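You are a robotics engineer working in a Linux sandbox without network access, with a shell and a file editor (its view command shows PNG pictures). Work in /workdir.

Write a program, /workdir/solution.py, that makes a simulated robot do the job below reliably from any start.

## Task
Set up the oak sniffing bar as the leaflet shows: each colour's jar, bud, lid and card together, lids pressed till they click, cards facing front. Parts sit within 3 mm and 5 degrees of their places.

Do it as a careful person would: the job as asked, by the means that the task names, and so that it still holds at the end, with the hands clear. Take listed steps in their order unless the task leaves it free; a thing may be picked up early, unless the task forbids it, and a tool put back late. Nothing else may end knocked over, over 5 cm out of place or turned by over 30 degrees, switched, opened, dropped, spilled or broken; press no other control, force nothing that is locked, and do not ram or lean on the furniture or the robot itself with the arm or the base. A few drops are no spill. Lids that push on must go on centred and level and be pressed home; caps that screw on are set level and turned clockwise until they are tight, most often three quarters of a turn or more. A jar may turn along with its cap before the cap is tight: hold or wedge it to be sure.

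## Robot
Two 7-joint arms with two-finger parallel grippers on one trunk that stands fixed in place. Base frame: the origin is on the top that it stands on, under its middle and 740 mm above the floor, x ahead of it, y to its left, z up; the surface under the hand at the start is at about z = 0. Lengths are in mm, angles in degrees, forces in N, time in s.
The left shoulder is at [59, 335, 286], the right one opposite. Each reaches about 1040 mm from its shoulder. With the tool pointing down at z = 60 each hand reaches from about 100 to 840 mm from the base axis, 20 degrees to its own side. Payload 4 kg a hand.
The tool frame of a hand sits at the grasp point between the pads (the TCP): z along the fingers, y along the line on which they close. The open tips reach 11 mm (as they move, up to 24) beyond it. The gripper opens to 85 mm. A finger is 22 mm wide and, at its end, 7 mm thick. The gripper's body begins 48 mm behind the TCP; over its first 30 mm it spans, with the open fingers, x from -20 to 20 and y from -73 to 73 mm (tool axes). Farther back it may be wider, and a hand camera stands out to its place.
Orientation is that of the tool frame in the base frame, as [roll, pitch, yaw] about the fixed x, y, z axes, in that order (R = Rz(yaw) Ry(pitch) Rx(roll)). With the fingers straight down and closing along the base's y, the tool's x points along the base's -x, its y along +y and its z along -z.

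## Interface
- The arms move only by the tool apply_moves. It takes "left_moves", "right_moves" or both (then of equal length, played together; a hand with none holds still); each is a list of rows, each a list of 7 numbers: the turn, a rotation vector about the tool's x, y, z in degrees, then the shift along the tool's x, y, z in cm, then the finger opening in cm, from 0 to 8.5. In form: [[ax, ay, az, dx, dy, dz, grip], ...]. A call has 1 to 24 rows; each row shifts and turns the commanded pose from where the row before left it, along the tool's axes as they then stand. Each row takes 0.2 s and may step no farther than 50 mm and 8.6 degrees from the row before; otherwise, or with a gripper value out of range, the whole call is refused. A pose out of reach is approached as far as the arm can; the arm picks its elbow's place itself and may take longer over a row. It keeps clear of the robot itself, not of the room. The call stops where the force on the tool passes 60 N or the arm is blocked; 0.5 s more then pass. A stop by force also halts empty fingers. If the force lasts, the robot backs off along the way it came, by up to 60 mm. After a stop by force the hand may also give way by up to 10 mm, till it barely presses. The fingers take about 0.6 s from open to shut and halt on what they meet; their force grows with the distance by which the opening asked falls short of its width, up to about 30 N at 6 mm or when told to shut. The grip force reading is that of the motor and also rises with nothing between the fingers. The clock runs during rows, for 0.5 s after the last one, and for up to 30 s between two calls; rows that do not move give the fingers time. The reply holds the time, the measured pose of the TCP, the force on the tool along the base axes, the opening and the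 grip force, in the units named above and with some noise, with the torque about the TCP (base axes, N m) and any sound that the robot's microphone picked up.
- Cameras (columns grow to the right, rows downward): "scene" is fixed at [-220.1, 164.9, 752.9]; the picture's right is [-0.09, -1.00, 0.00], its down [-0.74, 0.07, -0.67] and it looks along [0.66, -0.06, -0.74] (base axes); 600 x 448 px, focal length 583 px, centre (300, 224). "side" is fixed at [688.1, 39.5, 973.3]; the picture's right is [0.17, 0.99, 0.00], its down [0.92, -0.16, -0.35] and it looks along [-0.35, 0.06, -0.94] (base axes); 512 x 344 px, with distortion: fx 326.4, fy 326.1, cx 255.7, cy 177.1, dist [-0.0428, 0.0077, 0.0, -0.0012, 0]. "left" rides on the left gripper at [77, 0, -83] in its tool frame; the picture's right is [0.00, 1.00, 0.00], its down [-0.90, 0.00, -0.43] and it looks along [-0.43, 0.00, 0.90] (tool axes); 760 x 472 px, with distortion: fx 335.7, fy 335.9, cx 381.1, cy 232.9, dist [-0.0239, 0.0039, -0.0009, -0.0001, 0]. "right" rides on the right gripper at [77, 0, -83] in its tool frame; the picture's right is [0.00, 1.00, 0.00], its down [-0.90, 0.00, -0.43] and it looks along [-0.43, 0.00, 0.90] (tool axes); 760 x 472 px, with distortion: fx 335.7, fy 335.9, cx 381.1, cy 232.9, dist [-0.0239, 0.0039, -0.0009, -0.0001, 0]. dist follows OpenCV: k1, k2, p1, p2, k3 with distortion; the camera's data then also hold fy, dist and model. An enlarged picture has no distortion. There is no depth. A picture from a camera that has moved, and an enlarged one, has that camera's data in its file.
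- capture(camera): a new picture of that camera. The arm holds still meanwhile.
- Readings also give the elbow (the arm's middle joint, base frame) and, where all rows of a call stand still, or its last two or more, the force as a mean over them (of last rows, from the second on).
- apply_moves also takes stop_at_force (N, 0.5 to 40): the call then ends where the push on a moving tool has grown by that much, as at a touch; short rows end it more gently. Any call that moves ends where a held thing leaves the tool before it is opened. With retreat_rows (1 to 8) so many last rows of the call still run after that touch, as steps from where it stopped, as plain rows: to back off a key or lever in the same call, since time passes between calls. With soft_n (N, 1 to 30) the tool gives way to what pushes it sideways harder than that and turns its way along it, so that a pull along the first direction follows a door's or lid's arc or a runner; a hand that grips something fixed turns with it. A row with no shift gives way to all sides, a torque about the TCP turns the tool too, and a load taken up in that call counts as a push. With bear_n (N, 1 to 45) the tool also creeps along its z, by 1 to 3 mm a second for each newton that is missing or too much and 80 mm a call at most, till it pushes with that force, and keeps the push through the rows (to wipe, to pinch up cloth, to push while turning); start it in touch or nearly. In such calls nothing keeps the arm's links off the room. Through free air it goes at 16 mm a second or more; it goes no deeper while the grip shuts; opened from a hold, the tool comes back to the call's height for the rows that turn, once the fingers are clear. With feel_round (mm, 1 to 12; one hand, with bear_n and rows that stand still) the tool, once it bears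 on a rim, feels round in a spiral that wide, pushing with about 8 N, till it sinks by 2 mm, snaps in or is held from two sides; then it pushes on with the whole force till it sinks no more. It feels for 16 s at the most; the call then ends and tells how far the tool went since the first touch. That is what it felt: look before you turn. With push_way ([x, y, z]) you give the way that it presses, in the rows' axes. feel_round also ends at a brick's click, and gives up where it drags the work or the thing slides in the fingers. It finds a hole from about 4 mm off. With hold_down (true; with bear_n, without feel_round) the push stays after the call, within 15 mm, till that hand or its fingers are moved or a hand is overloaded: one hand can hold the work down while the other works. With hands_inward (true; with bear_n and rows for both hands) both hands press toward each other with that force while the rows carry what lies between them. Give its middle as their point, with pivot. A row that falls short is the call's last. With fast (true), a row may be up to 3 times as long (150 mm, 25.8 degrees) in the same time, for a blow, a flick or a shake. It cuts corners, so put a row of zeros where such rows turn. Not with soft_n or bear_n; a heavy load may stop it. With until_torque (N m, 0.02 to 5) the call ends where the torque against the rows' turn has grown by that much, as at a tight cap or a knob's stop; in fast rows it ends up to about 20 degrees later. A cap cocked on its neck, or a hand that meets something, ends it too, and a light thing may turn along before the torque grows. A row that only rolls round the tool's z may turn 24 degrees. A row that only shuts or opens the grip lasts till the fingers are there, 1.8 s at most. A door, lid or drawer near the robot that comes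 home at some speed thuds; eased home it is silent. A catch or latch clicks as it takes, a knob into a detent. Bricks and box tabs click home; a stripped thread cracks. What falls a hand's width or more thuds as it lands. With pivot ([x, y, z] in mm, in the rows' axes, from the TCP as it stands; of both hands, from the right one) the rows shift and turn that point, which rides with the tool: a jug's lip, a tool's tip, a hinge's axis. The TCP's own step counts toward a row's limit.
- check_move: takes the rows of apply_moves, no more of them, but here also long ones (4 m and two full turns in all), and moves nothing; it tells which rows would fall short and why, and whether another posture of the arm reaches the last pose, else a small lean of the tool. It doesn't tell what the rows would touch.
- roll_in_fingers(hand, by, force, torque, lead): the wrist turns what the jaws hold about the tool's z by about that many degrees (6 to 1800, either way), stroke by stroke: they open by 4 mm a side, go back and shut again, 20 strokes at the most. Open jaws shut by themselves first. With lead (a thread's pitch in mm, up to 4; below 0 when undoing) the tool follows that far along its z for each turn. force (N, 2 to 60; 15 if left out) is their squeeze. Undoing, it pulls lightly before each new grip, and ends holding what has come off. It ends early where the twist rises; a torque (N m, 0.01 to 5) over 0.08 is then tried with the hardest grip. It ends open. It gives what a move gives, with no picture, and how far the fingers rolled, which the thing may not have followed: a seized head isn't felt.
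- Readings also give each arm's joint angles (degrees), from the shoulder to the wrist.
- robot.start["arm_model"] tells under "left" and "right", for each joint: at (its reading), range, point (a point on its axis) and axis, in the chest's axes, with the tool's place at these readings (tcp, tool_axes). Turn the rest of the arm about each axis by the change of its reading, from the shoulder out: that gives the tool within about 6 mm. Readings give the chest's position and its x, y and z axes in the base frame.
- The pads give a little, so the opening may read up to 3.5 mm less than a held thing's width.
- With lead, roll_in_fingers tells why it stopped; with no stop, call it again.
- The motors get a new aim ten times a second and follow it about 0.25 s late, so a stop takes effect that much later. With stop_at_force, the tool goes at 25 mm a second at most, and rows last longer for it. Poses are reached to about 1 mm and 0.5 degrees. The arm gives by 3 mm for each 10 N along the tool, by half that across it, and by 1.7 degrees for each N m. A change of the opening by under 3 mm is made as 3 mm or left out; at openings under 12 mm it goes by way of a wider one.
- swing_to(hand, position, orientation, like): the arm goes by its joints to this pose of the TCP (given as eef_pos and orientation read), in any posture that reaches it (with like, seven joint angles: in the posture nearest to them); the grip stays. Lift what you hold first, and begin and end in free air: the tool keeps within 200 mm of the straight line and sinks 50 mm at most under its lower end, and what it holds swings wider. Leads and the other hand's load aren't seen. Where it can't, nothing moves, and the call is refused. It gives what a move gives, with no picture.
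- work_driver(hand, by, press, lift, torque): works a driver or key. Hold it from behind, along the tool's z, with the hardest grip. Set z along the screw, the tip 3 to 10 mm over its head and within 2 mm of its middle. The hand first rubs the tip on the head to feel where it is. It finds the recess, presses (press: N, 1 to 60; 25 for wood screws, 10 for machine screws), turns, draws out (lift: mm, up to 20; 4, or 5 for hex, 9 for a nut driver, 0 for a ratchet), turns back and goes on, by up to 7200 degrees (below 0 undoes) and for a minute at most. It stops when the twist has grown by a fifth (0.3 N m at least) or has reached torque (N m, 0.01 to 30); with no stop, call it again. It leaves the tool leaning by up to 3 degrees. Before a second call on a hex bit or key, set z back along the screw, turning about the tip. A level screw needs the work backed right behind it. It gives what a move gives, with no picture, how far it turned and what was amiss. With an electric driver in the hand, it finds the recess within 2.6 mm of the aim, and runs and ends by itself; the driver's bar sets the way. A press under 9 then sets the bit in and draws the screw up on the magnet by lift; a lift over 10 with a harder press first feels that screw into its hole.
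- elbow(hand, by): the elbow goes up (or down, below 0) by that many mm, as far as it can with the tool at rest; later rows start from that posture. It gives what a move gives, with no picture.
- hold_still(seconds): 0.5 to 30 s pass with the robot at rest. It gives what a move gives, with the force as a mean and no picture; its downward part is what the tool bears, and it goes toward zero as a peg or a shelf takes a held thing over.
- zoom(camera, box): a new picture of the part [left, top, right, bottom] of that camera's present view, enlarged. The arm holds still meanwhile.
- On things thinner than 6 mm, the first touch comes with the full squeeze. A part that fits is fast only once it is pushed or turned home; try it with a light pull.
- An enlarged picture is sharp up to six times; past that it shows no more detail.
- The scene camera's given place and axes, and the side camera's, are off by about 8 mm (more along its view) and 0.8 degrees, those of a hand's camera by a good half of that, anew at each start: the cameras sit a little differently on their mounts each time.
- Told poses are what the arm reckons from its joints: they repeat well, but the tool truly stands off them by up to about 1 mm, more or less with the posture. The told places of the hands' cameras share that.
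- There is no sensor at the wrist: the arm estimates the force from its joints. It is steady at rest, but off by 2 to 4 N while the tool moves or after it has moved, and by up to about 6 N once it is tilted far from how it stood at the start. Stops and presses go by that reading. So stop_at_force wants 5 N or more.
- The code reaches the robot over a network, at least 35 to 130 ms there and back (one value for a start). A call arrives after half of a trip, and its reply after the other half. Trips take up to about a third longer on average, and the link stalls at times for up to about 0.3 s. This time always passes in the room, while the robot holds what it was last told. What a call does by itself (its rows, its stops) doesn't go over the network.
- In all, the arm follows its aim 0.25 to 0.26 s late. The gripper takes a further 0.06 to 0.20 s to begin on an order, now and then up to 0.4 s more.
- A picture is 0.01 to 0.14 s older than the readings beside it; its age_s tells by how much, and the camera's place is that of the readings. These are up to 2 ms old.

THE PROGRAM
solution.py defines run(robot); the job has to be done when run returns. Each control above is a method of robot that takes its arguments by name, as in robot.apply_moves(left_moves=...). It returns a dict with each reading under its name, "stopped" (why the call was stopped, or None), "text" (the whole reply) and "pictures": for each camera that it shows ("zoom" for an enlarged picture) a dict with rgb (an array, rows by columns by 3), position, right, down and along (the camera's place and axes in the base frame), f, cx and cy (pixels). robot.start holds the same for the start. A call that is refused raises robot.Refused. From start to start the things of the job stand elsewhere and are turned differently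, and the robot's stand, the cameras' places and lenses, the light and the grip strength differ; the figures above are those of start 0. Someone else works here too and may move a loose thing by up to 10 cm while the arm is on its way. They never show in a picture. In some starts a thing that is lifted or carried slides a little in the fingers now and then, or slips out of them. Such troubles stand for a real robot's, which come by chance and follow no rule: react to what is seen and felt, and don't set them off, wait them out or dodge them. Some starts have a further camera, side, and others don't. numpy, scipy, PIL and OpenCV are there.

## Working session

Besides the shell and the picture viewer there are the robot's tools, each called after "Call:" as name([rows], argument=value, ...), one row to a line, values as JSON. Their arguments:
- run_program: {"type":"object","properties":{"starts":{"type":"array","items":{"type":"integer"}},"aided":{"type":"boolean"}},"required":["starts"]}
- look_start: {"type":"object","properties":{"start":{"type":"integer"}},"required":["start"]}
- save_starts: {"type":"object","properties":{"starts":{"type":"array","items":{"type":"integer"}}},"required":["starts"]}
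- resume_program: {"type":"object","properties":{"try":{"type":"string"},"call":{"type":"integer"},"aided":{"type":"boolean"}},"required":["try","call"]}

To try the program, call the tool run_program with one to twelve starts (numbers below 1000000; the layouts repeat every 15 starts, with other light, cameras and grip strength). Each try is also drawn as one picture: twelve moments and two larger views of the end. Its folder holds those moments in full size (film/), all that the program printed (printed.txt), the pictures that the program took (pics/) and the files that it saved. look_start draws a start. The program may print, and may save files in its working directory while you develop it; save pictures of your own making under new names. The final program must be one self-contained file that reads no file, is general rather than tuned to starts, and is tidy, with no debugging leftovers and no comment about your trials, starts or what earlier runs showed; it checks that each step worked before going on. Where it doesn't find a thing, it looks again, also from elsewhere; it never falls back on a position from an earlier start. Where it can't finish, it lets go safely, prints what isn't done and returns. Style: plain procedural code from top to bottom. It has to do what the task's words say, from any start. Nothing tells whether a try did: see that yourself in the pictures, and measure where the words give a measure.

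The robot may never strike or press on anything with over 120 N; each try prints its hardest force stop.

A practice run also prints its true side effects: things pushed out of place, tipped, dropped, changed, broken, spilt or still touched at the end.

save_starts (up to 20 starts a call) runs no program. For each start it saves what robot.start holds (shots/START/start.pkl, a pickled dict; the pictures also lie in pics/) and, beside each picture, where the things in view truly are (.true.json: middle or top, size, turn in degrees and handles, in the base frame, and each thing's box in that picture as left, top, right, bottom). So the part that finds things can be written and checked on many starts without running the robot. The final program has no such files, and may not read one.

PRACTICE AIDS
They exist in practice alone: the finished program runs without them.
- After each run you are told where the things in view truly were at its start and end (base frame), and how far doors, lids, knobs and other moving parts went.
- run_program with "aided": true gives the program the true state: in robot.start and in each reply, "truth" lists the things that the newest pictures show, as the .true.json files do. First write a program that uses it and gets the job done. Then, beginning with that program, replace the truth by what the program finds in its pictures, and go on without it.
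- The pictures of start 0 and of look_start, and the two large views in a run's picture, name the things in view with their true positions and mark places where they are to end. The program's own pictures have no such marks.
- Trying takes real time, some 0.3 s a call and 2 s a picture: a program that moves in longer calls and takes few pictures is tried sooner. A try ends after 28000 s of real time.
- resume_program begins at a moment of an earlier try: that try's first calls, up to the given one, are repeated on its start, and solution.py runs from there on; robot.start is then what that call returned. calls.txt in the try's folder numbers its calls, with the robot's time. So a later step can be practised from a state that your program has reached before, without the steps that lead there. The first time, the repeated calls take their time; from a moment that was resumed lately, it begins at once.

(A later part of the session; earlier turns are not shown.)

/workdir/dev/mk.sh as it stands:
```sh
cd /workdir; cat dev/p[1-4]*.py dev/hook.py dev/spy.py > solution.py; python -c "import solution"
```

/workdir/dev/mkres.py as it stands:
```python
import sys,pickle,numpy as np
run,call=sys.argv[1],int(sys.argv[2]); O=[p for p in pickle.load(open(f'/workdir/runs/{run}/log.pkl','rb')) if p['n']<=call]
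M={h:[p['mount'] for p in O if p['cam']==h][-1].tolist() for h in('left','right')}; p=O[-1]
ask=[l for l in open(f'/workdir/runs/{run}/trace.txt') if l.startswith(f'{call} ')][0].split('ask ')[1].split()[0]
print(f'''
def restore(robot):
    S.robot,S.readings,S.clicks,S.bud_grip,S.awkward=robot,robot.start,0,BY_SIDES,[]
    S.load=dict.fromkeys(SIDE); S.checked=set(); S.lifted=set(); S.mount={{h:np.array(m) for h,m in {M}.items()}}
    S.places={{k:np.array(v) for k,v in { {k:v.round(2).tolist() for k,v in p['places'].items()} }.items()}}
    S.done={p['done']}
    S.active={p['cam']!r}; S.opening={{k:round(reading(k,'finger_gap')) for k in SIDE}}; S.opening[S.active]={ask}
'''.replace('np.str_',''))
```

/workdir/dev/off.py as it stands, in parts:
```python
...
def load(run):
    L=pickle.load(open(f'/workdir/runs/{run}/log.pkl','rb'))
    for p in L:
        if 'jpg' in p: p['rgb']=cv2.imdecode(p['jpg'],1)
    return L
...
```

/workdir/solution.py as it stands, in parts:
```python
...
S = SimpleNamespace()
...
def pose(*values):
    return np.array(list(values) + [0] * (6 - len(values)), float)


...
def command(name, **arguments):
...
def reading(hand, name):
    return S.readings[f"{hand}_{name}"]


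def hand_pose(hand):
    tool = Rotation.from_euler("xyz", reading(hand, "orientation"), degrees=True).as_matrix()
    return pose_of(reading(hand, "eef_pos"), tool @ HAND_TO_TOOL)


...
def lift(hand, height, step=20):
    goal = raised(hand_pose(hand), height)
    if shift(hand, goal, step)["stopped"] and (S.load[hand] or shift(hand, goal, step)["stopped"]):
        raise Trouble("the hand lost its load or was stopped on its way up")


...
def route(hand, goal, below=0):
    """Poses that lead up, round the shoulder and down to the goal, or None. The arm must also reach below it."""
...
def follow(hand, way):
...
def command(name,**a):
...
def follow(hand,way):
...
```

```bash
cd /workdir; sed -n '107,117p;122,124p' runs/080_start51/trace.txt | sed 's/ F\[[^]]*\]//' | cut -c1-300; sed -n '316,322p' runs/080_start51/trace.txt | sed 's/ F\[[^]]*\]//' | cut -c1-150; grep -E "load|entry" runs/080_start51/said.txt | head -12
```

```text
107 approach<hand_over<set_up<set_up l [380.3  81.3 483.2  89.8  45.    0. ] gap 30.1/0.0 ask 30.0 q[128, -46, 57, 91, 20, 71, 27]   every row is in reach
108 follow<follow<approach<hand_over l [380.1  72.1 462.  175.9   0.   41.6] gap 30.1/0.1 ask 30.0 q[119, -26, 79, 90, -9, 71, -30]   
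109 follow<follow<approach<hand_over l [380.1  72.1 461.  179.7  -1.6  42.9] gap 30.1/0.1 ask 30.0 q[116, -25, 77, 92, -11, 68, -32]   
110 shift<hand_over<set_up<set_up l [379.   34.3 419.6 179.4  -2.   43.1] gap 30.1/0.1 ask 30.0 q[124, -25, 83, 98, -11, 59, -31]   
111 set_opening<hand_over<set_up<set_up l [379.   34.3 419.8 179.4  -1.9  43.3] gap 2.8/23.2 ask 0.0 q[124, -25, 83, 98, -12, 59, -31]   
112 set_opening<hand_over<set_up<set_up l [379.1  34.4 419.6 179.4  -2.   43.1] gap 2.8/22.9 ask 0.0 q[124, -25, 83, 98, -11, 59, -31]   
113 shift<hand_over<set_up<set_up l [379.1  34.4 419.7 179.4  -2.   43.1] gap 2.8/22.7 ask 0.0 q[124, -25, 83, 98, -11, 59, -31]   
114 park<hand_over<set_up<set_up l [379.1  34.4 419.7 179.4  -2.   43.1] gap 2.8/22.7 ask 0.0 q[124, -25, 83, 98, -11, 59, -31]   every row is in reach
115 follow<follow<park<hand_over l [379.   34.4 419.6 179.4  -2.   43.1] gap 2.8/22.7 ask 0.0 q[124, -25, 83, 98, -11, 59, -31]   
116 follow<follow<park<hand_over l [379.1  34.4 419.7 179.4  -2.   43.1] gap 2.8/22.6 ask 0.0 q[124, -25, 83, 98, -11, 59, -31]   
117 approach<carry<put<set_up l [379.1  34.4 419.7 179.4  -2.   43.1] gap 2.8/22.6 ask 0.0 q[124, -25, 83, 98, -11, 59, -31]   left hand would fall short: row 7, 8, 9 (row 7: joint 1 at its end (1 is at the shoulder); short by 4.0 mm and 2.0 degrees; another posture of the arm
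122 approach<carry<put<set_up l [379.1  34.4 419.7 179.4  -2.   43.1] gap 2.8/22.6 ask 0.0 q[124, -25, 83, 98, -11, 59, -31]   left hand would fall short: row 8, 9 (row 8: joint 1 at its end (1 is at the shoulder); short by 41.0 mm and 0.0 degrees; another posture of the arm r
123 shift<lift<unwind<unwind l [379.   34.8 429.9 179.4  -2.   43.1] gap 2.8/23.0 ask 0.0 q[123, -24, 83, 96, -12, 61, -32]   
124 approach<free_hand<attempt<_run l [379.   34.8 429.9 179.4  -2.   43.1] gap 2.8/23.0 ask 0.0 q[123, -24, 83, 96, -12, 61, -32]   every row is in reach
316 approach<carry<put<set_up l [ 374.7   25.3  419.6 -179.6    1.7   44.3] gap 2.8/22.8 ask 0.0 q[81, 0, 67, 102, -45, 69, 0]   every row is in reach
317 follow<follow<approach<carry l [370.7 -36.5 205.4 -55.4   0.3   1.7] gap 2.8/22.9 ask 0.0 q[74, 31, 38, 89, -18, 66, -157]   
318 follow<follow<approach<carry l [371.1 -39.4 182.3 -50.2   0.1  -0.1] gap 2.8/22.5 ask 0.0 q[73, 33, 38, 90, -22, 63, -159]   
319 look<aim<insert<put l [371.1 -39.4 182.3 -50.2   0.1  -0.1] gap 2.8/22.5 ask 0.0 q[73, 33, 38, 90, -22, 63, -159]   
320 shift<settle<aim<insert l [376.2 -41.8 137.7 -49.7  -0.5   0.1] gap 2.8/23.2 ask 0.0 q[72, 37, 36, 94, -25, 56, -158]   
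321 look<aim<insert<put l [376.2 -41.8 137.7 -49.7  -0.5   0.1] gap 2.8/23.2 ask 0.0 q[72, 37, 36, 94, -25, 56, -158]   
322 shift<settle<aim<insert l [375.2 -41.8 137.5 -50.3  -1.4   0.2] gap 2.8/23.0 ask 0.0 q[72, 36, 36, 95, -25, 55, -157]   
  load 319 [ 3.   0.9 56.9] [-4.9 -1.5  8.7  0.2  1.  -0.1]
  load 321 [ 2.7  0.9 56.4] [-5.6 -1.3  8.8  0.3  1.1  0.1]
  load 323 [-0.5  0.6 59. ] [ 0.1 -1.   6.3  0.1 -0.6  0. ]
  load 329 [ 0.2  1.5 58.8] [-0.8 -1.2  7.2  0.2 -0.5  0.1]
  load 335 [-0.4  1.3 58.4] [-0.2 -1.5  7.   0.2 -0.6  0. ]
entry 341 card 17.7
  load 343 [-0.3  0.9 58.5] [-0.3 -1.   7.   0.2 -0.5  0.2]
  load 349 [ 0.7  0.9 57.2] [-2.  -1.   7.7  0.2 -0.1  0.1]
  load 355 [ 1.   1.4 57.6] [-2.9 -1.4  7.5  0.2  0.2  0. ]
entry 356 card 18.5
  load 358 [ 0.6  1.  58.4] [-1.9 -1.3  7.4  0.2  0.1  0.2]
  load 364 [ 1.5  1.6 58. ] [-3.5 -1.2  7.5  0.2  0.5  0. ]
```

```bash
cd /workdir; cat > dev/x11.py <<'EOF'
def _run(robot):
    restore(robot); h='left'; S.active=h; S.opening[h]=0; S.load[h]='card',pose(0,0,-112,180)
    def q(): return hand_pose(h).round(),[int(x) for x in reading(h,'joint angles')]
    def swing(tag,**k):
        a=dict(hand=h,position=[400,330,430],orientation=[180,0,0],like=[0,10,0,70,0,100,0]); a.update(k)
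        try: command('swing_to',**a); print(tag,'ok',*q()); return True
        except Trouble as t: print(tag,'refused'); return False
    lift(h,10); print(*q())
    if swing('a') or swing('again'): return
    r=command('elbow',hand=h,by=300); print('elbow',*q(),r['text'][:100])
    if swing('after elbow'): return
    w=route(h,pose(400,330,430,180)); print(bool(w))
    if w: follow(h,w); print(*q())
    if swing('after route') or swing('high',position=[400,330,560]): return
EOF
sh dev/mk.sh; python3 dev/mkres.py 080_start51 122 >> solution.py; cat dev/x11.py >> solution.py; grep -n "" runs/080_start51/calls.txt | sed -n '669,673p'; grep -c swing_to runs/07[25]*/calls.txt | tr '\n' ' '; grep -h "refused" runs/0[67]*/printed.txt | cut -c1-100
```

```text
669:669 891.5 s check_move
670:670 891.5 s check_move
671:671 892.3 s apply_moves
672:672 892.4 s check_move
673:673 896.0 s apply_moves
runs/072_start15/calls.txt:3 runs/072_start18/calls.txt:4 runs/072_start23/calls.txt:2 runs/072_start24/calls.txt:3 runs/072_start27/calls.txt:2 runs/072_start45/calls.txt:3 runs/072_start46/calls.txt:3 runs/072_start47/calls.txt:2 runs/075_start18/calls.txt:2 runs/075_start24/calls.txt:2 runs/075_start27/calls.txt:2 runs/075_start49/calls.txt:2 runs/075_start50/calls.txt:4 runs/075_start51/calls.txt:3 runs/075_start53/calls.txt:2 runs/075_start55/calls.txt:2 TROUBLE 388 set_up lid orange swing_to was refused: it found no way there; nothing moved
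TROUBLE 455 set_up lid purple swing_to was refused: it found no way there; nothing moved
TROUBLE 452 set_up lid orange swing_to was refused: it found no way there; nothing moved
```

Call:
resume_program(try="080_start51", call=670, aided=true)

```text
start 51: the program ran to its end; ended at 898 s after 9 calls; force stops 0; side effects: sb card green is still touched; picture: runs/081_start51/film.png
truly, at the start (base frame, mm): oak jar bar middle [342.0, -66.0, 14.0], turned -50.0 degrees; green sniffing jar middle [16.0, 133.0, 26.0], turned -60.0 degrees; green bud middle [423.0, -354.0, 14.0], turned 38.0 degrees; green name card middle [567.0, -270.0, 63.0], turned -58.0 degrees; orange sniffing jar middle [141.0, 97.0, 26.0], turned -78.0 degrees; orange bud middle [352.0, -290.0, 14.0], turned 52.0 degrees; orange name card middle [599.0, -249.0, 63.0], turned -58.0 degrees; purple sniffing jar middle [77.0, -125.0, 26.0], turned -6.0 degrees; purple bud middle [387.0, -322.0, 14.0], turned 66.0 degrees; purple name card middle [535.0, -290.0, 63.0], turned -58.0 degrees; green lens lid middle [303.0, 240.0, 8.0], turned -63.0 degrees; orange lens lid middle [213.0, 181.0, 8.0], turned -69.0 degrees; purple lens lid middle [182.0, 319.0, 8.0], turned -29.0 degrees; leaflet middle [550.0, 85.0, 133.0], turned -36.0 degrees; sample tray middle [387.0, -322.0, 4.0], turned -42.0 degrees; card holder middle [566.0, -270.0, 13.0], turned -58.0 degrees
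truly, at the end (base frame, mm): oak jar bar middle [342.0, -66.0, 14.0], turned -50.0 degrees; green sniffing jar middle [274.0, 3.0, 41.0], turned 175.0 degrees; green bud middle [274.0, 1.0, 45.0], turned -49.0 degrees; green name card middle [402.0, 330.0, 379.0], turned 0.0 degrees; orange sniffing jar middle [336.0, -71.0, 41.0], turned 115.0 degrees; orange bud middle [335.0, -69.0, 45.0], turned 134.0 degrees; orange name card middle [599.0, -249.0, 63.0], turned -58.0 degrees; purple sniffing jar middle [398.0, -144.0, 41.0], turned 36.0 degrees; purple bud middle [398.0, -144.0, 45.0], turned 130.0 degrees; purple name card middle [535.0, -290.0, 63.0], turned -58.0 degrees; green lens lid middle [274.0, 3.0, 69.0], turned -82.0 degrees; orange lens lid middle [336.0, -71.0, 69.0], turned -74.0 degrees; purple lens lid middle [398.0, -144.0, 69.0], turned -79.0 degrees
[379.  35. 429. 179.  -2.  43.] [123, -24, 83, 96, -12, 61, -32]
a refused
again refused
elbow [379.  34. 430. 179.  -2.  43.] [130, -6, 112, 96, -37, 72, -8] clock: 894.4
left_eef_pos: [379.2, 34.3, 429.6]
left_orientation: [136.9, 1.9, -0.7]
left_ft_force: 
after elbow refused
True
[ 400.  330.  430. -180.    0.    0.] [121, -4, 119, 81, 4, 96, -2]
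after route refused
high refused

4 898.1
```

```bash
cd /workdir; ls; ls dev; wc -l dev/p*.py dev/hook.py dev/spy.py; cat dev/p1*.py
```

```text
dev
pics
runs
shots
solution.py
start0
b10.sh
base0.py
c1.py
cam.py
consts.txt
e1.py
e2.py
e3.py
e4.py
e5.py
e6.py
e7.py
e8.py
e9.py
geo1.pkl
geo1.py
go.py
hook.py
lay.py
m1.png
m2.png
mk.sh
mkres.py
mont.py
off.py
old
old2
old3
old4
p1_head.py
p2_move.py
p3a_view.py
p3b_find.py
p3c_fit.py
p3d_look.py
p4_steps.py
pinches.py
restore.py
spy.py
stub.py
sub.py
t1.py
t10.py
t11.py
t12.pkl
t12.py
t13.py
t14.py
t2.py
t3.py
t4.py
t5.py
t6.py
t7.pkl
t7.py
t8.py
t9.py
x1.py
x10.py
x11.py
x2.py
x3.py
x4.py
x5.py
x6.py
x7.py
x8.py
x9.py
  139 dev/p1_head.py
  257 dev/p2_move.py
   49 dev/p3a_view.py
  112 dev/p3b_find.py
  119 dev/p3c_fit.py
  260 dev/p3d_look.py
  409 dev/p4_steps.py
    9 dev/pinches.py
   26 dev/hook.py
   84 dev/spy.py
 1464 total
"""Sets up the oak sniffing bar in the leaflet's order: jars, buds, lids, cards.

Lengths are in mm and angles in degrees. A pose is [x, y, z, yaw, pitch, roll] in the base frame.
A thing's pose is that of the middle of its underside; its front faces its own -y.
A hand's pose is that of its TCP, with z up along the wrist, y along the closing line and the camera towards -x.
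"""
from contextlib import suppress
from types import SimpleNamespace

import cv2
import numpy as np
from scipy.optimize import least_squares
from scipy.spatial.transform import Rotation

COLOURS = ("green", "orange", "purple")
SIDE = {"left": 1, "right": -1}
HAND_TO_TOOL = np.diag([-1.0, 1.0, -1.0])
SHOULDER_X, SHOULDER_Y, WRIST_LENGTH = 60, 330, 309

BAR_TOP, STATION_PITCH, JAR_RIM, TRAY_FLOOR, TRAY_RIM, CARD_IN_HOLDER = 26, 96, 67, 4, 8, 5
SEATS = {"jar": (-8, 15), "bud": (-8, 35), "lid": (-8, 61), "card": (42, 15)}
ROUND = ("jar", "lid")

# The kind "flat" is a card that has fallen over. Its length lies along x, and its colour is "bright" if it is face down.
WIDTH = {"jar": 50, "bud": 12, "lid": 56, "card": 3, "flat": 70}
HEIGHT = {"jar": 52, "bud": 19, "lid": 16, "card": 115, "flat": 3}
TIP_HEIGHT = {"jar": 25, "bud": 3, "lid": 3, "card": 88, "flat": -3}
OPEN = {"jar": 68, "bud": 31, "lid": 72, "card": 22, "flat": 82}
ENTRY = {"jar": 11, "bud": 32, "lid": 6, "card": 11}

# Grips on a bud: height of the fingertips, widest and narrowest opening. Only the first fits deep into a jar.
BY_SHOULDERS, BY_SIDES = (16.8, 13.5, 10), (7.5, 21.6, 19.8)

# How far the shut fingers can move inside a jar, along the hand's x and y.
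ROOM_IN_JAR = 4.5, 7.2

# Solids: pose of the middle, half sizes, and the radius by which the outline is rounded outwards.
SHAPES = {
    "jar": [((0, 0, 26, 0, 0, 0), (0, 0, 26), 25)],
    "bud": [((0, 0, 10, 0, 0, 0), (6, 0, 10), 11)],
    "lid": [((0, 0, 8, 0, 0, 0), (0, 0, 8), 28)],
    "card": [((0, 0, 58, 0, 0, 0), (35, 3, 58), 0)],
    "flat": [((0, 0, 2, 0, 0, 0), (58, 35, 2), 0)],
    "bar": [((0, 0, 13, 0, 0, 0), (150, 62, 14), 0)],
    "holder": [((0, 0, 13, 0, 0, 0), (46, 50, 13), 0)],
    "leaflet": [((0, -29, 133, 0, 0, -27), (210, 4, 149), 8), ((0, 67, 133, 0, 0, 12.5), (210, 4, 136), 8),
                ((0, 20, 50, 0, 0, 0), (210, 70, 50), 0)],
    "robot": [((0, 0, 30, 0, 0, 0), (0, 0, 30), 50), ((-20, 0, 80, 0, 0, 0), (90, 28, 32), 0),
              ((-70, 0, 405, 0, -15, 0), (0, 0, 320), 24),
              ((60, 330, 170, 0, 0, 0), (0, 0, 170), 52), ((60, -330, 170, 0, 0, 0), (0, 0, 170), 52)],
}

# Tints: range of hue, range of saturation, least brightness, and the mix of red, green and blue that marks an edge.
TINTS = {
    "green": ((67, 143), (0.25, 2), 0.12, (-1, 1.3, -0.3)),
    "orange": ((-9, 26), (0.45, 2), 0.12, (1, -1, 0)),
    "purple": ((240, 296), (0.25, 2), 0.12, (0.2, -1.2, 1)),
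    "oak": ((25, 41), (0.42, 2), 0.12, (1, 0, -1)),
    "amber": ((12, 40), (0.6, 2), 0.12, (1, 0, -1)),
    "white": ((-9, 369), (-1, 0.42), 0.25, (0, 0, 1)),
    "bright": ((-9, 369), (-1, 0.25), 1.2, (0, 0, 1)),
}

# The search for a thing: the grid and the turns on which it begins, and the score that counts as a find.
SEARCH = {"bar": (9, range(0, 360, 6), 0.6), "leaflet": (12, range(0, 360, 6), 0.6),
          "holder": (8, range(0, 180, 12), 0.5), "jar": (5, range(1), 0.68), "lid": (4, range(1), 0.8),
          "bud": (3, range(0, 180, 20), 0.84), "card": (4, range(0, 360, 6), 0.75),
          "flat": (5, range(0, 360, 9), 0.3)}

# Poses of the left hand from which to look over the table; the right hand mirrors them.
LOOKOUTS = [(260, 170, 430, 170), (450, 170, 430, 0)]
MORE_LOOKOUTS = [(430, 330, 430, 90), (600, 120, 430, -110), (330, 60, 430, -80)]

# How many points of its edges must agree with a picture for a thing to count as measured.
AGREEING = {"bar": 55, "jar": 24, "lid": 40, "card": 65}

S = SimpleNamespace()


class Trouble(Exception):
    """A step did not work out."""


# ---------------------------------------------------------------- geometry

def pose(*values):
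    return np.array(list(values) + [0] * (6 - len(values)), float)


def axes(p):
    return Rotation.from_euler("ZYX", p[3:], degrees=True).as_matrix()


def pose_of(position, rotation):
    return np.r_[position, Rotation.from_matrix(rotation).as_euler("ZYX", degrees=True)]


def to_world(p, points):
    return np.asarray(points, float) @ axes(p).T + p[:3]


def to_local(p, points):
    return (np.asarray(points, float) - p[:3]) @ axes(p)


def compose(p, q):
    return pose_of(to_world(p, q[:3]), axes(p) @ axes(q))


def inverse(p):
    return pose_of(to_local(p, [0, 0, 0]), axes(p).T)


def raised(p, height):
    return p + pose(0, 0, height)


def wrap(angle):
    return (angle + 180) % 360 - 180


def lattice(xs, ys, zs):
    return np.stack(np.meshgrid(xs, ys, zs, indexing="ij"), -1).reshape(-1, 3).astype(float)


def circle(radius, z, count=24):
    a = np.arange(count) * 2 * np.pi / count
    return np.c_[radius * np.cos(a), radius * np.sin(a), np.full(count, z)]


def station(colour):
    return (COLOURS.index(colour) - 1) * STATION_PITCH


def seat(kind, colour):
    """Where a part belongs, by the bar's latest pose."""
    return compose(S.places["bar", None], pose(station(colour), *SEATS[kind]))
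```

```bash
cd /workdir; cat dev/p2*.py
```

```text
# ---------------------------------------------------------------- moving

def command(name, **arguments):
    try:
        reply = getattr(S.robot, name)(**arguments)
    except S.robot.Refused as refusal:
        raise Trouble(f"{name} was refused: {refusal}")
    if "left_eef_pos" in reply:
        S.readings = reply
    S.clicks += "snap" in str(reply.get("heard"))
    return reply


def reading(hand, name):
    return S.readings[f"{hand}_{name}"]


def hand_pose(hand):
    tool = Rotation.from_euler("xyz", reading(hand, "orientation"), degrees=True).as_matrix()
    return pose_of(reading(hand, "eef_pos"), tool @ HAND_TO_TOOL)


def between(start, goals, step, turn):
    """Poses from start through the goals, no farther apart than step and turn."""
    poses = [start]
    for goal in goals:
        change = goal - poses[-1]
        count = int(max(np.linalg.norm(change[:3]) / step, np.abs(change[3:]).sum() / turn)) + 1
        poses += list(np.linspace(poses[-1], goal, count + 1)[1:])
    return poses


def rows_along(hand, goals, step, turn):
    poses = between(hand_pose(hand), goals, step, turn)
    rows = []
    for a, b in zip(poses, poses[1:]):
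        tool = axes(a) @ HAND_TO_TOOL
        spin = Rotation.from_matrix(tool.T @ axes(b) @ HAND_TO_TOOL).as_rotvec(degrees=True)
        rows.append(np.r_[spin, (b - a)[:3] @ tool / 10, S.opening[hand] / 10].tolist())
    return rows


def play(hand, rows, **options):
    for first in range(0, len(rows), 24):
        reply = command("apply_moves", **{hand + "_moves": rows[first:first + 24]}, **options)
        if reply["stopped"]:
            break
    return reply


def set_opening(hand, *openings):
    """Moves the fingers to each of the openings in turn."""
    S.opening[hand] = openings[-1]
    play(hand, [[0, 0, 0, 0, 0, 0, opening / 10] for opening in np.repeat(openings, 2).tolist()])


def shift(hand, goal, step=30, **options):
    """A straight move that turns the hand the short way round."""
    now = hand_pose(hand)
    goal = pose(*goal[:3], now[3] + wrap(goal[3] - now[3]), *goal[4:])
    return play(hand, rows_along(hand, [goal], step, 6), **options)


def lift(hand, height, step=20):
    goal = raised(hand_pose(hand), height)
    if shift(hand, goal, step)["stopped"] and (S.load[hand] or shift(hand, goal, step)["stopped"]):
        raise Trouble("the hand lost its load or was stopped on its way up")


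def lower(hand, z, force, step=4):
    """Goes straight down to z or to a touch; tells how far above z the hand stays."""
    now = hand_pose(hand)
    shift(hand, raised(now, z - now[2]), step, stop_at_force=force)
    return hand_pose(hand)[2] - z


def settle(hand, goal, point=(0, 0, 0), across=0.5, up=2):
    """Moves to a nearby pose until the given point of the hand is within so much of its place."""
    for _ in range(5):
        error = to_world(hand_pose(hand), point) - to_world(goal, point)
        if np.hypot(*error[:2]) < across and abs(error[2]) < up and abs(wrap(hand_pose(hand)[3] - goal[3])) < 0.5:
            return
        shift(hand, goal, 10)


# ---------------------------------------------------------------- keeping clear

def finger_reach(opening):
    """How far the fingertips reach below the TCP."""
    return np.sqrt(57 ** 2 - (opening / 2 - 6.3) ** 2) - 33


def hand_points(opening):
    """Points on the outside of the fingers, the gripper, its camera and the wrist."""
    tip, half = -finger_reach(opening), opening / 2
    outline = [(11, half, tip), (11, half + 7, tip), (11, half + 14, tip + 14), (14, half + 19, tip + 30),
               (18, half + 26, tip + 46), (20, 56 + opening / 5, 48), (20, 56 + opening / 5, 70)]
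    parts = [lattice((-x, 0, x), (-y, y), [z]) for x, y, z in outline]
    parts += [lattice((-20, 20), (-30, 0, 30), [50]), lattice((-102, -80, -58), (-25, 0, 25), (60, 90, 125)),
              lattice([68], (-30, 0, 30), (90, 120, 150))]
    return np.vstack(parts + [circle(50, z, 12) for z in range(80, 340, 32)])


def load_points(hand):
    """Points on what the hand holds, in the hand's frame."""
    if S.load[hand] is None:
        return np.zeros((0, 3))
    kind, grasp = S.load[hand]
    middle, half, radius = SHAPES[kind][0]
    core = lattice(*[np.unique([-h, 0, h]) for h in half]) + middle[:3]
    return to_world(grasp, (core[:, None] + circle(radius, 0, 8)).reshape(-1, 3))


def solids(ignore=()):
    things = {**S.places, **{part: seat(*part) for part in S.done}, ("robot", None): pose()}
    return [(compose(place, pose(*middle)), half, radius) for name, place in things.items() if name not in ignore
            for middle, half, radius in SHAPES[name[0]]]


def clearance(poses, points, obstacles):
    cloud = np.vstack([to_world(p, points) for p in poses])
    least = np.inf
    for middle, half, radius in obstacles:
        out = np.maximum(np.abs(to_local(middle, cloud)) - half, 0)
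        least = min(least, np.hypot(np.maximum(np.hypot(out[:, 0], out[:, 1]) - radius, 0), out[:, 2]).min())
    return least


def polar(hand, point):
    """Distance and bearing from the hand's shoulder."""
    x, y = point[0] - SHOULDER_X, point[1] - SIDE[hand] * SHOULDER_Y
    return np.array([np.hypot(x, y), np.degrees(np.arctan2(y, x))])


def wrist_polar(hand, p):
    return polar(hand, to_world(p, (0, 0, WRIST_LENGTH)))


def unwrapped(hand, goal):
    """The goal with its yaw on the turn that keeps the arm's last joint in range, and that joint's angle there."""
    now = hand_pose(hand)
    swing = wrist_polar(hand, goal)[1] - wrist_polar(hand, now)[1]
    neutral = now[3] + swing + SIDE[hand] * reading(hand, "joint angles")[6]
    twist = wrap(goal[3] - neutral)
    return pose(*goal[:3], neutral + twist, *goal[4:]), abs(twist)


def route(hand, goal, below=0):
    """Poses that lead up, round the shoulder and down to the goal, or None. The arm must also reach below it."""
    now, goal = hand_pose(hand), unwrapped(hand, goal)[0]
    points = np.vstack([hand_points(S.opening[hand]), load_points(hand)])
    lowest = 88 - min((points @ axes(p)[2]).min() for p in (now, goal))
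    sweep = np.linspace(now, goal, 7)
    distance, bearing = np.linspace(polar(hand, now), polar(hand, goal), 7).T
    arc = sweep.copy()
    arc[:, 0] = SHOULDER_X + distance * np.cos(np.radians(bearing))
    arc[:, 1] = SIDE[hand] * SHOULDER_Y + distance * np.sin(np.radians(bearing))
    obstacles, tries = solids(), 0
    margin = min(18, clearance([raised(p, max(lowest - p[2], 0)) for p in (now, goal)], points, obstacles) - 1)
    for floor in lowest + np.array([0, -28, 25, 50, 90, 140, 210]):
        for way in (sweep.copy(), arc.copy()):
            way[:, 2] = np.maximum(way[:, 2], floor)
            if clearance(between(way[0], way[1:], 15, 10), points, obstacles) < max(margin, 4):
                continue
            rows = rows_along(hand, [*way, goal, raised(goal, -below)], 400, 90)
            if "short" not in command("check_move", **{hand + "_moves": rows})["text"]:
                return [*way, goal]
            tries += 1
            if tries == 6:
                return None
    return None


def follow(hand, way):
    reply = play(hand, rows_along(hand, way + way[-1:], 40, 8))
    if reply["stopped"]:
        raise Trouble(reply["stopped"])
    now = hand_pose(hand)
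    if np.linalg.norm(now[:3] - way[-1][:3]) > 12 or abs(wrap(now[3] - way[-1][3])) > 4:
        S.awkward.append((hand, way[-1]))
        raise Trouble("the arm fell short of its goal")


def travel(hand, goal):
    """Takes the hand to the goal if there is a clear way; tells whether it did."""
    use(hand)
    way = route(hand, goal)
    if way:
        follow(hand, way)
    return bool(way)


def unwind(hand):
    """Raises an arm and brings it into its elbow-up posture in front of its shoulder."""
    lift(hand, 430 - hand_pose(hand)[2], 40)
    command("swing_to", hand=hand, position=[400, SIDE[hand] * SHOULDER_Y, 430], orientation=[180, 0, 0],
            like=[0, 10, 0, 70, 0, 100, 0])


def park(hand):
    goal = pose(230, SIDE[hand] * 590, 450, 180 + SIDE[hand] * 57)
    way = route(hand, goal)
    if not way:
        unwind(hand)
        way = route(hand, goal)
    if way:
        follow(hand, way)


def use(hand):
    """One arm works at a time; the other waits at its side."""
    if S.active != hand:
        park(S.active)
        S.active = hand


def usable_hands():
    """The hands that may go to work, the active one first."""
    return [S.active] if S.load[S.active] else sorted(SIDE, key=lambda hand: hand != S.active)


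def failures_at(hand, p):
    """How often the hand was held up at much the same place and turn."""
    return sum(other == hand and np.hypot(*(p - q)[:2]) < 20 and abs(wrap(p[3] - q[3])) < 40 for other, q in S.awkward)


def choices(options, opening, above, ignore, hands):
    """Pairs of a hand and one of the poses, the roomiest and easiest first."""
    points, obstacles, ranked = hand_points(opening), solids(ignore), []
    for option in options:
        room = clearance([raised(option, z) for z in np.linspace(0, above, 6)], points, obstacles)
        for hand in hands:
            if room > 3 and 248 < wrist_polar(hand, option)[0] < 700:
                strain = max(unwrapped(hand, option)[1] - 100, 0) / 8 + abs(option[4]) / 2
                cost = strain + 60 / min(room, 20) + 6 * (hand != S.active) + 20 * failures_at(hand, option)
                ranked.append((cost, hand, option))
    return [entry[1:] for entry in sorted(ranked, key=lambda entry: entry[0])]


def approach(options, opening, above, ignore, hands=None):
    """Takes a hand to so much above the best of the poses that it can reach; tells the hand and that pose."""
    hands = hands or usable_hands()
    for count in (8, 24, 90):
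        best = choices(options, opening, above, ignore, hands)[:count]
        for hand, option in sorted(best, key=lambda choice: choice[0] != best[0][0]):
            use(hand)
            if S.load[hand] is None:
                S.opening[hand] = opening
            way = route(hand, raised(option, above), above)
            if way:
                follow(hand, way)
                return hand, option
        if best:
            unwind(S.active)
    raise Trouble("no hand finds a clear way there")
```

```bash
cd /workdir; cat dev/p3a*.py dev/p3b*.py dev/p3c*.py
```

```text
# ---------------------------------------------------------------- pictures

def band(values, low, high, blur):
    return np.clip(np.minimum(values - low, high - values) / (2 * blur) + 0.5, 0, 1)


def balanced(rgb):
    """The picture divided by the colour of its grey surfaces."""
    for limit in (0.3, 0.15, 0.1):
        few = rgb[::4, ::4].reshape(-1, 3)
        value = few.max(1)
        grey = (np.ptp(few, axis=1) < limit * value) & (value > 0.4 * np.percentile(value, 90))
        if grey.any():
            rgb = rgb / np.median(few[grey], axis=0)
    return rgb


def tint_maps(rgb):
    """How much each pixel looks like each of the tints."""
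    hue, saturation, value = cv2.split(cv2.cvtColor(rgb, cv2.COLOR_RGB2HSV))
    return np.dstack([band(hue, *hues, 2) * band(saturation, *saturations, 0.07) * band(value, least, 99, 0.04)
                      for hues, saturations, least, _ in TINTS.values()])


def view_of(picture, hand):
    """A picture without distortion, with its camera as it was told."""
    lens = np.array([[picture["f"], 0, picture["cx"] - 0.5], [0, picture.get("fy", picture["f"]), picture["cy"] - 0.5],
                     [0, 0, 1]])
    rgb = picture["rgb"]
    if "dist" in picture:
        rgb = cv2.undistort(rgb, lens, np.array(picture["dist"]))
    soft = cv2.GaussianBlur(balanced(rgb.astype(np.float32)), (0, 0), 0.8)
    told = pose_of(picture["position"], np.array([picture["right"], picture["down"], picture["along"]]).T)
    return SimpleNamespace(soft=soft, tints=tint_maps(soft), lens=lens, told=told, hand=hand)


def camera(view):
    return compose(view.told, S.mount[view.hand])


def pixels(view, local):
    """Where points of the camera's frame lie in the picture."""
    return local[..., :2] / np.maximum(local[..., 2:], 1) * view.lens[[0, 1], [0, 1]] + view.lens[:2, 2]


def project(view, points):
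    return pixels(view, to_local(camera(view), points))


# ---------------------------------------------------------------- finding things

def frame(x, y, z, half_x, half_y, step):
    """Points round a level rectangle."""
    xs, ys = (np.linspace(-half, half, int(2 * half / step) + 2) for half in (half_x, half_y))
    return np.vstack([lattice(xs, (-half_y, half_y), [z]), lattice((-half_x, half_x), ys[1:-1], [z])]) + (x, y, 0)


def on_leaflet(points):
    """Points of the leaflet's sloping face, from their places across and up the sheet."""
    return to_world(pose(0, -96.5, 0, 0, 0, 63), points)


def pattern(kind, colour):
    """Groups of points on and round a thing, each with a tint that speaks for it or against it, and a weight."""
    if kind == "bar":
        return [(frame(station(c), -49, 27, 31, 6.5, 14), c, 0.17) for c in COLOURS] + [
            (lattice(np.linspace(-143, 143, 7), (-30, 12, 55), [26]), "oak", 0.5), (frame(0, 0, 13, 170, 82, 50), "oak", -0.5)]
    if kind == "leaflet":
        drawings = np.linspace((-178, 206, 0), (-114, 192, 0), 6), np.linspace((-75, 68, 0), (25, 38, 0), 6)
        paper = lattice(np.linspace(-190, 190, 9), (18, 150), [0]), lattice((-105, 200), (50, 90), [0])
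        return [(on_leaflet(frame(126, 68, 0, 62, 21, 21)), "amber", 0.4), (on_leaflet(np.vstack(drawings)), "amber", 0.4),
                (on_leaflet(lattice((-52, -42), (108, 120), [0])), "green", 0.1),
                (on_leaflet(lattice((14, 26), (80, 92), [0])), "purple", 0.1), (on_leaflet(np.vstack(paper)), "oak", -1)]
    if kind == "holder":
        around = frame(0, 0, 13, 62, 66, 20)
        return [(frame(0, 0, 26, 42, 46, 15), "oak", 0.7), (around, "oak", -0.7), (around, "white", 0.3)]
    if kind == "jar":
        return [(np.vstack([circle(6, 12, 4), circle(20, 12, 12)]), colour, 1), (circle(38, 14), colour, -1)]
    if kind == "lid":
        return [(np.vstack([circle(19, 14, 12), circle(25.5, 14, 12)]), colour, 1),
                (circle(6, 13, 6), colour, -0.5), (circle(35, 9), colour, -0.7)]
    if kind == "bud":
        tint = "amber" if colour == "orange" else colour
        inner, outer = circle(1, 10, 16) * (13.5, 8, 1), circle(1, 10, 24) * (20, 14, 1)
        return [(np.vstack([inner * (0.4, 0.4, 1), inner]), tint, 1), (outer, tint, -0.6),
                (circle(27, 10), tint, -0.4), (circle(30, 10), "oak", -0.3)]
    if kind == "flat":
        heading, text = (lattice(xs, np.linspace(-22, 22, 7), [3]) for xs in ((16, 22, 28, 34), (-36, -22, -8, 4)))
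        return [(frame(0, 0, 3, 55.7, 33.2, 12), colour, 0.6), (frame(0, 0, 3, 60, 37.5, 12), colour, -1),
                (heading, colour, 0.2 if colour == "bright" else 0.5), (text, colour, 0.2 if colour == "bright" else -0.5)]
    return [(lattice(np.linspace(-32, 32, 9), [-1.4], (90, 112)), colour, 0.6),
            (lattice((-32.5, 32.5), [-1.4], np.linspace(70, 110, 5)), colour, 0.4),
            (lattice(np.linspace(-32, 32, 9), [-1.4], [122]), colour, -0.6),
            (lattice((-39, 39), [-1.4], np.linspace(70, 110, 5)), colour, -0.6)]


def unhidden(view, kind, colour, z):
    """The view's tints, blank where other things lie that could be taken for this one."""
    tints = view.tints.copy()
    ignore = [(kind, colour), ("robot", None)] + [(k, c) for k in SEATS for c in COLOURS if colour in set(COLOURS) - {c}]
    if z > BAR_TOP - 5:
        ignore += [("bar", None), ("holder", None)]
    for middle, half, radius in solids(ignore):
        corners = lattice(*[(-h, h) for h in half])[:, None] + circle(radius + 3, 0, 8)
        outline = project(view, to_world(middle, corners.reshape(-1, 3))).clip(-9000, 9000).astype(np.int32)
        blank = cv2.fillConvexPoly(np.zeros(tints.shape[:2], np.uint8), cv2.convexHull(outline), 1)
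        tints[blank > 0] = 0
    return tints


def scores(view, tints, groups, places):
    """How well a pattern at each of many poses agrees with the view; 1 is the best."""
    eye, total = camera(view), 0
    turns, middles = axes(eye).T @ Rotation.from_euler("ZYX", places[:, 3:], degrees=True).as_matrix(), places[:, None, :3]
    for points, tint, weight in groups:
        uv = pixels(view, points @ turns.swapaxes(1, 2) + to_local(eye, middles)).astype(np.float32)
        total = total + weight * cv2.remap(tints[..., list(TINTS).index(tint)], uv, None, cv2.INTER_LINEAR).mean(1)
    return total


def locate(view, kind, colour, z, near=(300, 0), reach=680, ruled_out=()):
    """The best score for a thing in the view, away from the places that are ruled out, and its pose there."""
    groups, tints, eye = pattern(kind, colour), unhidden(view, kind, colour, z), camera(view)
    step, turns, _ = SEARCH[kind]
    guesses = []
    for points, tint, _ in groups[:3 if kind == "bar" else 1]:
        rows, columns = np.nonzero(tints[::2, ::2, list(TINTS).index(tint)] > 0.5)
        rays = np.c_[2 * columns, 2 * rows, np.ones(len(rows))] @ np.linalg.inv(view.lens).T @ axes(eye).T
        spots = eye[:3] + rays * (z + points[0, 2] - eye[2]) / np.minimum(rays[:, 2:], -0.01)
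        spots = np.unique(np.round(spots[:, :2] / step), axis=0) * step
        for yaw in turns:
            middles = spots - to_world(pose(0, 0, 0, yaw), points[0])[:2]
            guesses.append(np.c_[middles, np.tile((z, yaw, 0, 0), (len(middles), 1))])
    places = np.vstack(guesses)
    places = places[np.linalg.norm(places[:, :2] - near[:2], axis=1) < reach]
    for other in ruled_out:
        places = places[np.linalg.norm(places[:, :2] - other[:2], axis=1) > 100]
    if kind == "card":
        bearing = np.degrees(np.arctan2(eye[1] - places[:, 1], eye[0] - places[:, 0]))
        places = places[np.abs(wrap(bearing - places[:, 3] + 90)) < 70]
    if not len(places):
        return 0, None
    moves = lattice(*[(-1, 0, 1)] * 3) @ [pose(step), pose(0, step), pose(0, 0, 0, turns.step * (len(turns) > 1))]
    for shrink in (2, 3, 5, 8, 14, 0):
        values = np.concatenate([scores(view, tints, groups, part) for part in np.array_split(places, len(places) // 9000 + 1)])
        places = places[np.argsort(-values)[:40]]
        if shrink:
            places = np.unique((places[:, None] + moves / shrink).reshape(-1, 6), axis=0)
    return values.max(), places[0]


def refine(views, kind, colour, place, spread):
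    """The best score for a thing near a place, at any height and tilt, and its pose there."""
    dice, groups, places = np.random.default_rng(0), pattern(kind, colour), place[None]
    for shrink in 0.85 ** np.arange(22):
        places = np.vstack([places, dice.choice(places, 2000) + dice.normal(0, spread, (2000, 6)) * shrink])
        values = np.mean([scores(view, view.tints, groups, places) for view in views], axis=0)
        places = places[np.argsort(-values)[:25]]
    return values.max(), places[0]


# ---------------------------------------------------------------- measuring by edges

def path(corners, step=4):
    """Points along straight lines through the corners."""
    corners = np.array(corners, float)
    pieces = [np.linspace(a, b, int(np.linalg.norm(b - a) / step) + 2)[:-1] for a, b in zip(corners, corners[1:])]
    return np.vstack(pieces + [corners[-1:]])


def sides(x, y, z, half_x, half_y):
    """The four sides of a level rectangle, anticlockwise from its front."""
    corners = np.array([(-1, -1, 0), (1, -1, 0), (1, 1, 0), (-1, 1, 0)]) * (half_x, half_y, 0) + (x, y, z)
    return [path([a, b]) for a, b in zip(corners, np.roll(corners, -1, 0))]


def arc(radius, z, middle, half):
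    a = np.radians(middle + np.linspace(-half, half, int(abs(half) / 3) + 2))
    return np.c_[radius * np.cos(a), radius * np.sin(a), np.full(len(a), z)]


def edges(kind, colour, eye):
    """Lines where a tint ends, for an eye in the thing's frame; seen from above, the tint is on their left."""
    if kind == "bar":
        far = eye[1] > -62, eye[0] < 150, eye[1] < 62, eye[0] > -150
        outline = [(side, "oak") for side, sharp in zip(sides(0, 0, BAR_TOP, 150, 62), far) if sharp]
        return outline + [(side, c) for c in COLOURS for side in sides(station(c), -49, 26.8, 34, 9)]
    if kind == "card":
        x = 35 if eye[0] > 0 else -35
        front, back = (path([(x, y, 2), (x, y, 115), (-x, y, 115)], 3)[::1 if x * y > 0 else -1] for y in (-1.4, 1.4))
        ends = [path([(end, -0.8, z), (end, 0.8, z)], 0.15)[::end // 35] for end, z in ((x, 0), (x, 115), (-x, 115))]
        return [(line, "white") for line in [front, *ends, back][:5 if eye[1] < 5 else 4]]
    if kind == "bud":
        radii, middle = np.array([16.5, 10, 9.5]), (0, 0, 9.5)
        x, y, z = (eye - middle) / radii
        facing = pose(0, 0, 0, *np.degrees([np.arctan2(y, x), np.arctan2(np.hypot(x, y), z)]))
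        return [(to_world(facing, arc(1, 0.1, 0, 180)) * radii + middle, "amber" if colour == "orange" else colour)]
    near = np.degrees(np.arctan2(eye[1], eye[0]))
    wall = np.degrees(np.arccos(28 / max(np.hypot(*eye[:2]), 30))) - 3
    if kind == "jar":
        return [(arc(24.8, 1.5, near, wall), colour), (arc(23.9, 19.7, near + 180, 75), colour),
                (arc(22, 52, near, 40), colour)]
    return [(arc(27.8, 0, near, wall), colour), (arc(27.9, 14.2, near + 180, 175 - wall), colour),
            (arc(17.7, 14.7, near, -60), colour)]


def sample(picture, uv):
    return cv2.remap(picture, uv.astype(np.float32), None, cv2.INTER_LINEAR)


def edge_points(view, place, kind, colour):
    """For each edge: its points in the thing's frame, the outward normals in the picture, and its tint."""
    for line, tint in edges(kind, colour, to_local(place, camera(view)[:3])):
        along = np.diff(project(view, to_world(place, line)), axis=0)
        normals = along[:, ::-1] * (-1, 1) / (np.linalg.norm(along, axis=1, keepdims=True) + 1e-9)
        points = (line[1:] + line[:-1]) / 2
        shown = (to_world(place, points)[:, 2] > BAR_TOP + 3) | (kind != "card")
        if shown.any():
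            yield points[shown], normals[shown], tint


def drops(view, uv, normals, tint):
    """How steeply the tint falls off along the normals, and whether it is there on the inner side."""
    fall = (sample(view.soft, uv - normals) - sample(view.soft, uv + normals)) @ TINTS[tint][3]
    within = np.all((uv > 8) & (uv < np.array(view.soft.shape[1::-1]) - 8), axis=-1)
    return np.maximum(fall, 0), within & (sample(view.tints[..., list(TINTS).index(tint)], uv - 2 * normals) > 0.3)


def align(view, kind, colour, place, shifts):
    """The place, shifted by that one of the shifts which lays its edges best on those of the view."""
    total, eye = 0, camera(view)
    for points, normals, tint in edge_points(view, place, kind, colour):
        uv = pixels(view, to_local(eye, to_world(place, points + shifts[:, None])))
        fall, valid = drops(view, uv, normals, tint)
        total = total + (np.sqrt(np.minimum(fall, 0.5)) * valid).sum(1)
    return compose(place, pose(*shifts[total.argmax()]))


def trace(view, place, kind, colour, reach):
    """Looks across a thing's edges; tells points of them, where they are seen, the normals there, and weights."""
    found, offsets = [], np.arange(-reach - 2, reach + 2.1, 0.5)
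    for points, normals, tint in edge_points(view, place, kind, colour):
        uv = project(view, to_world(place, points))
        fall, valid = drops(view, uv[:, None] + offsets[:, None] * normals[:, None], normals[:, None], tint)
        best = (fall * valid * (3 - np.abs(offsets) / reach))[:, 4:-4].argmax(1)[:, None] + np.arange(9)
        fall, valid = np.take_along_axis(fall, best, 1), np.take_along_axis(valid, best, 1)
        peak = np.maximum(fall - fall.max(1, keepdims=True) / 2, 1e-9)
        seen = uv + normals * np.average(offsets[best], axis=1, weights=peak)[:, None]
        found.append(np.c_[points, seen, normals, np.clip(fall[:, 4] / 0.04 - 1, 0, 1) * valid[:, 4]])
    found = np.vstack(found)
    return np.split(found[found[:, 7] > 0], (3, 5, 7), axis=1)


def fit(views, kind, colour, place, spread, reaches=(5, 3, 2), mount_spread=(0,) * 6):
    """The pose near a place whose edges agree best with the views, and how many points of them agree.

    The spreads tell how far the pose, in its own frame, and the camera's mount may be off.
    """
    spreads = np.r_[spread, mount_spread].astype(float)
    scale, mount = np.diag(spreads)[spreads > 0], S.mount[views[0].hand]

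    def moved(values):
        change = values @ scale
        S.mount[views[0].hand] = mount + change[6:]
        return compose(place, change[:6])

    def misses(values):
        now = moved(values)
        return np.concatenate([((project(view, to_world(now, points)) - seen) * normals * weights).sum(1) / reach
                               for view, (points, seen, normals, weights) in zip(views, traces)])

    def costs(values):
        miss = misses(values)
        return np.r_[np.sign(miss) * np.sqrt(np.log1p((5 * miss) ** 2)), values]

    values = np.zeros(len(scale))
    for reach in reaches:
        traces = [trace(view, moved(values), kind, colour, reach) for view in views]
        values = least_squares(costs, values, ftol=1e-4, max_nfev=20).x
    return moved(values), np.sum(np.abs(misses(values)) < 0.4)
```

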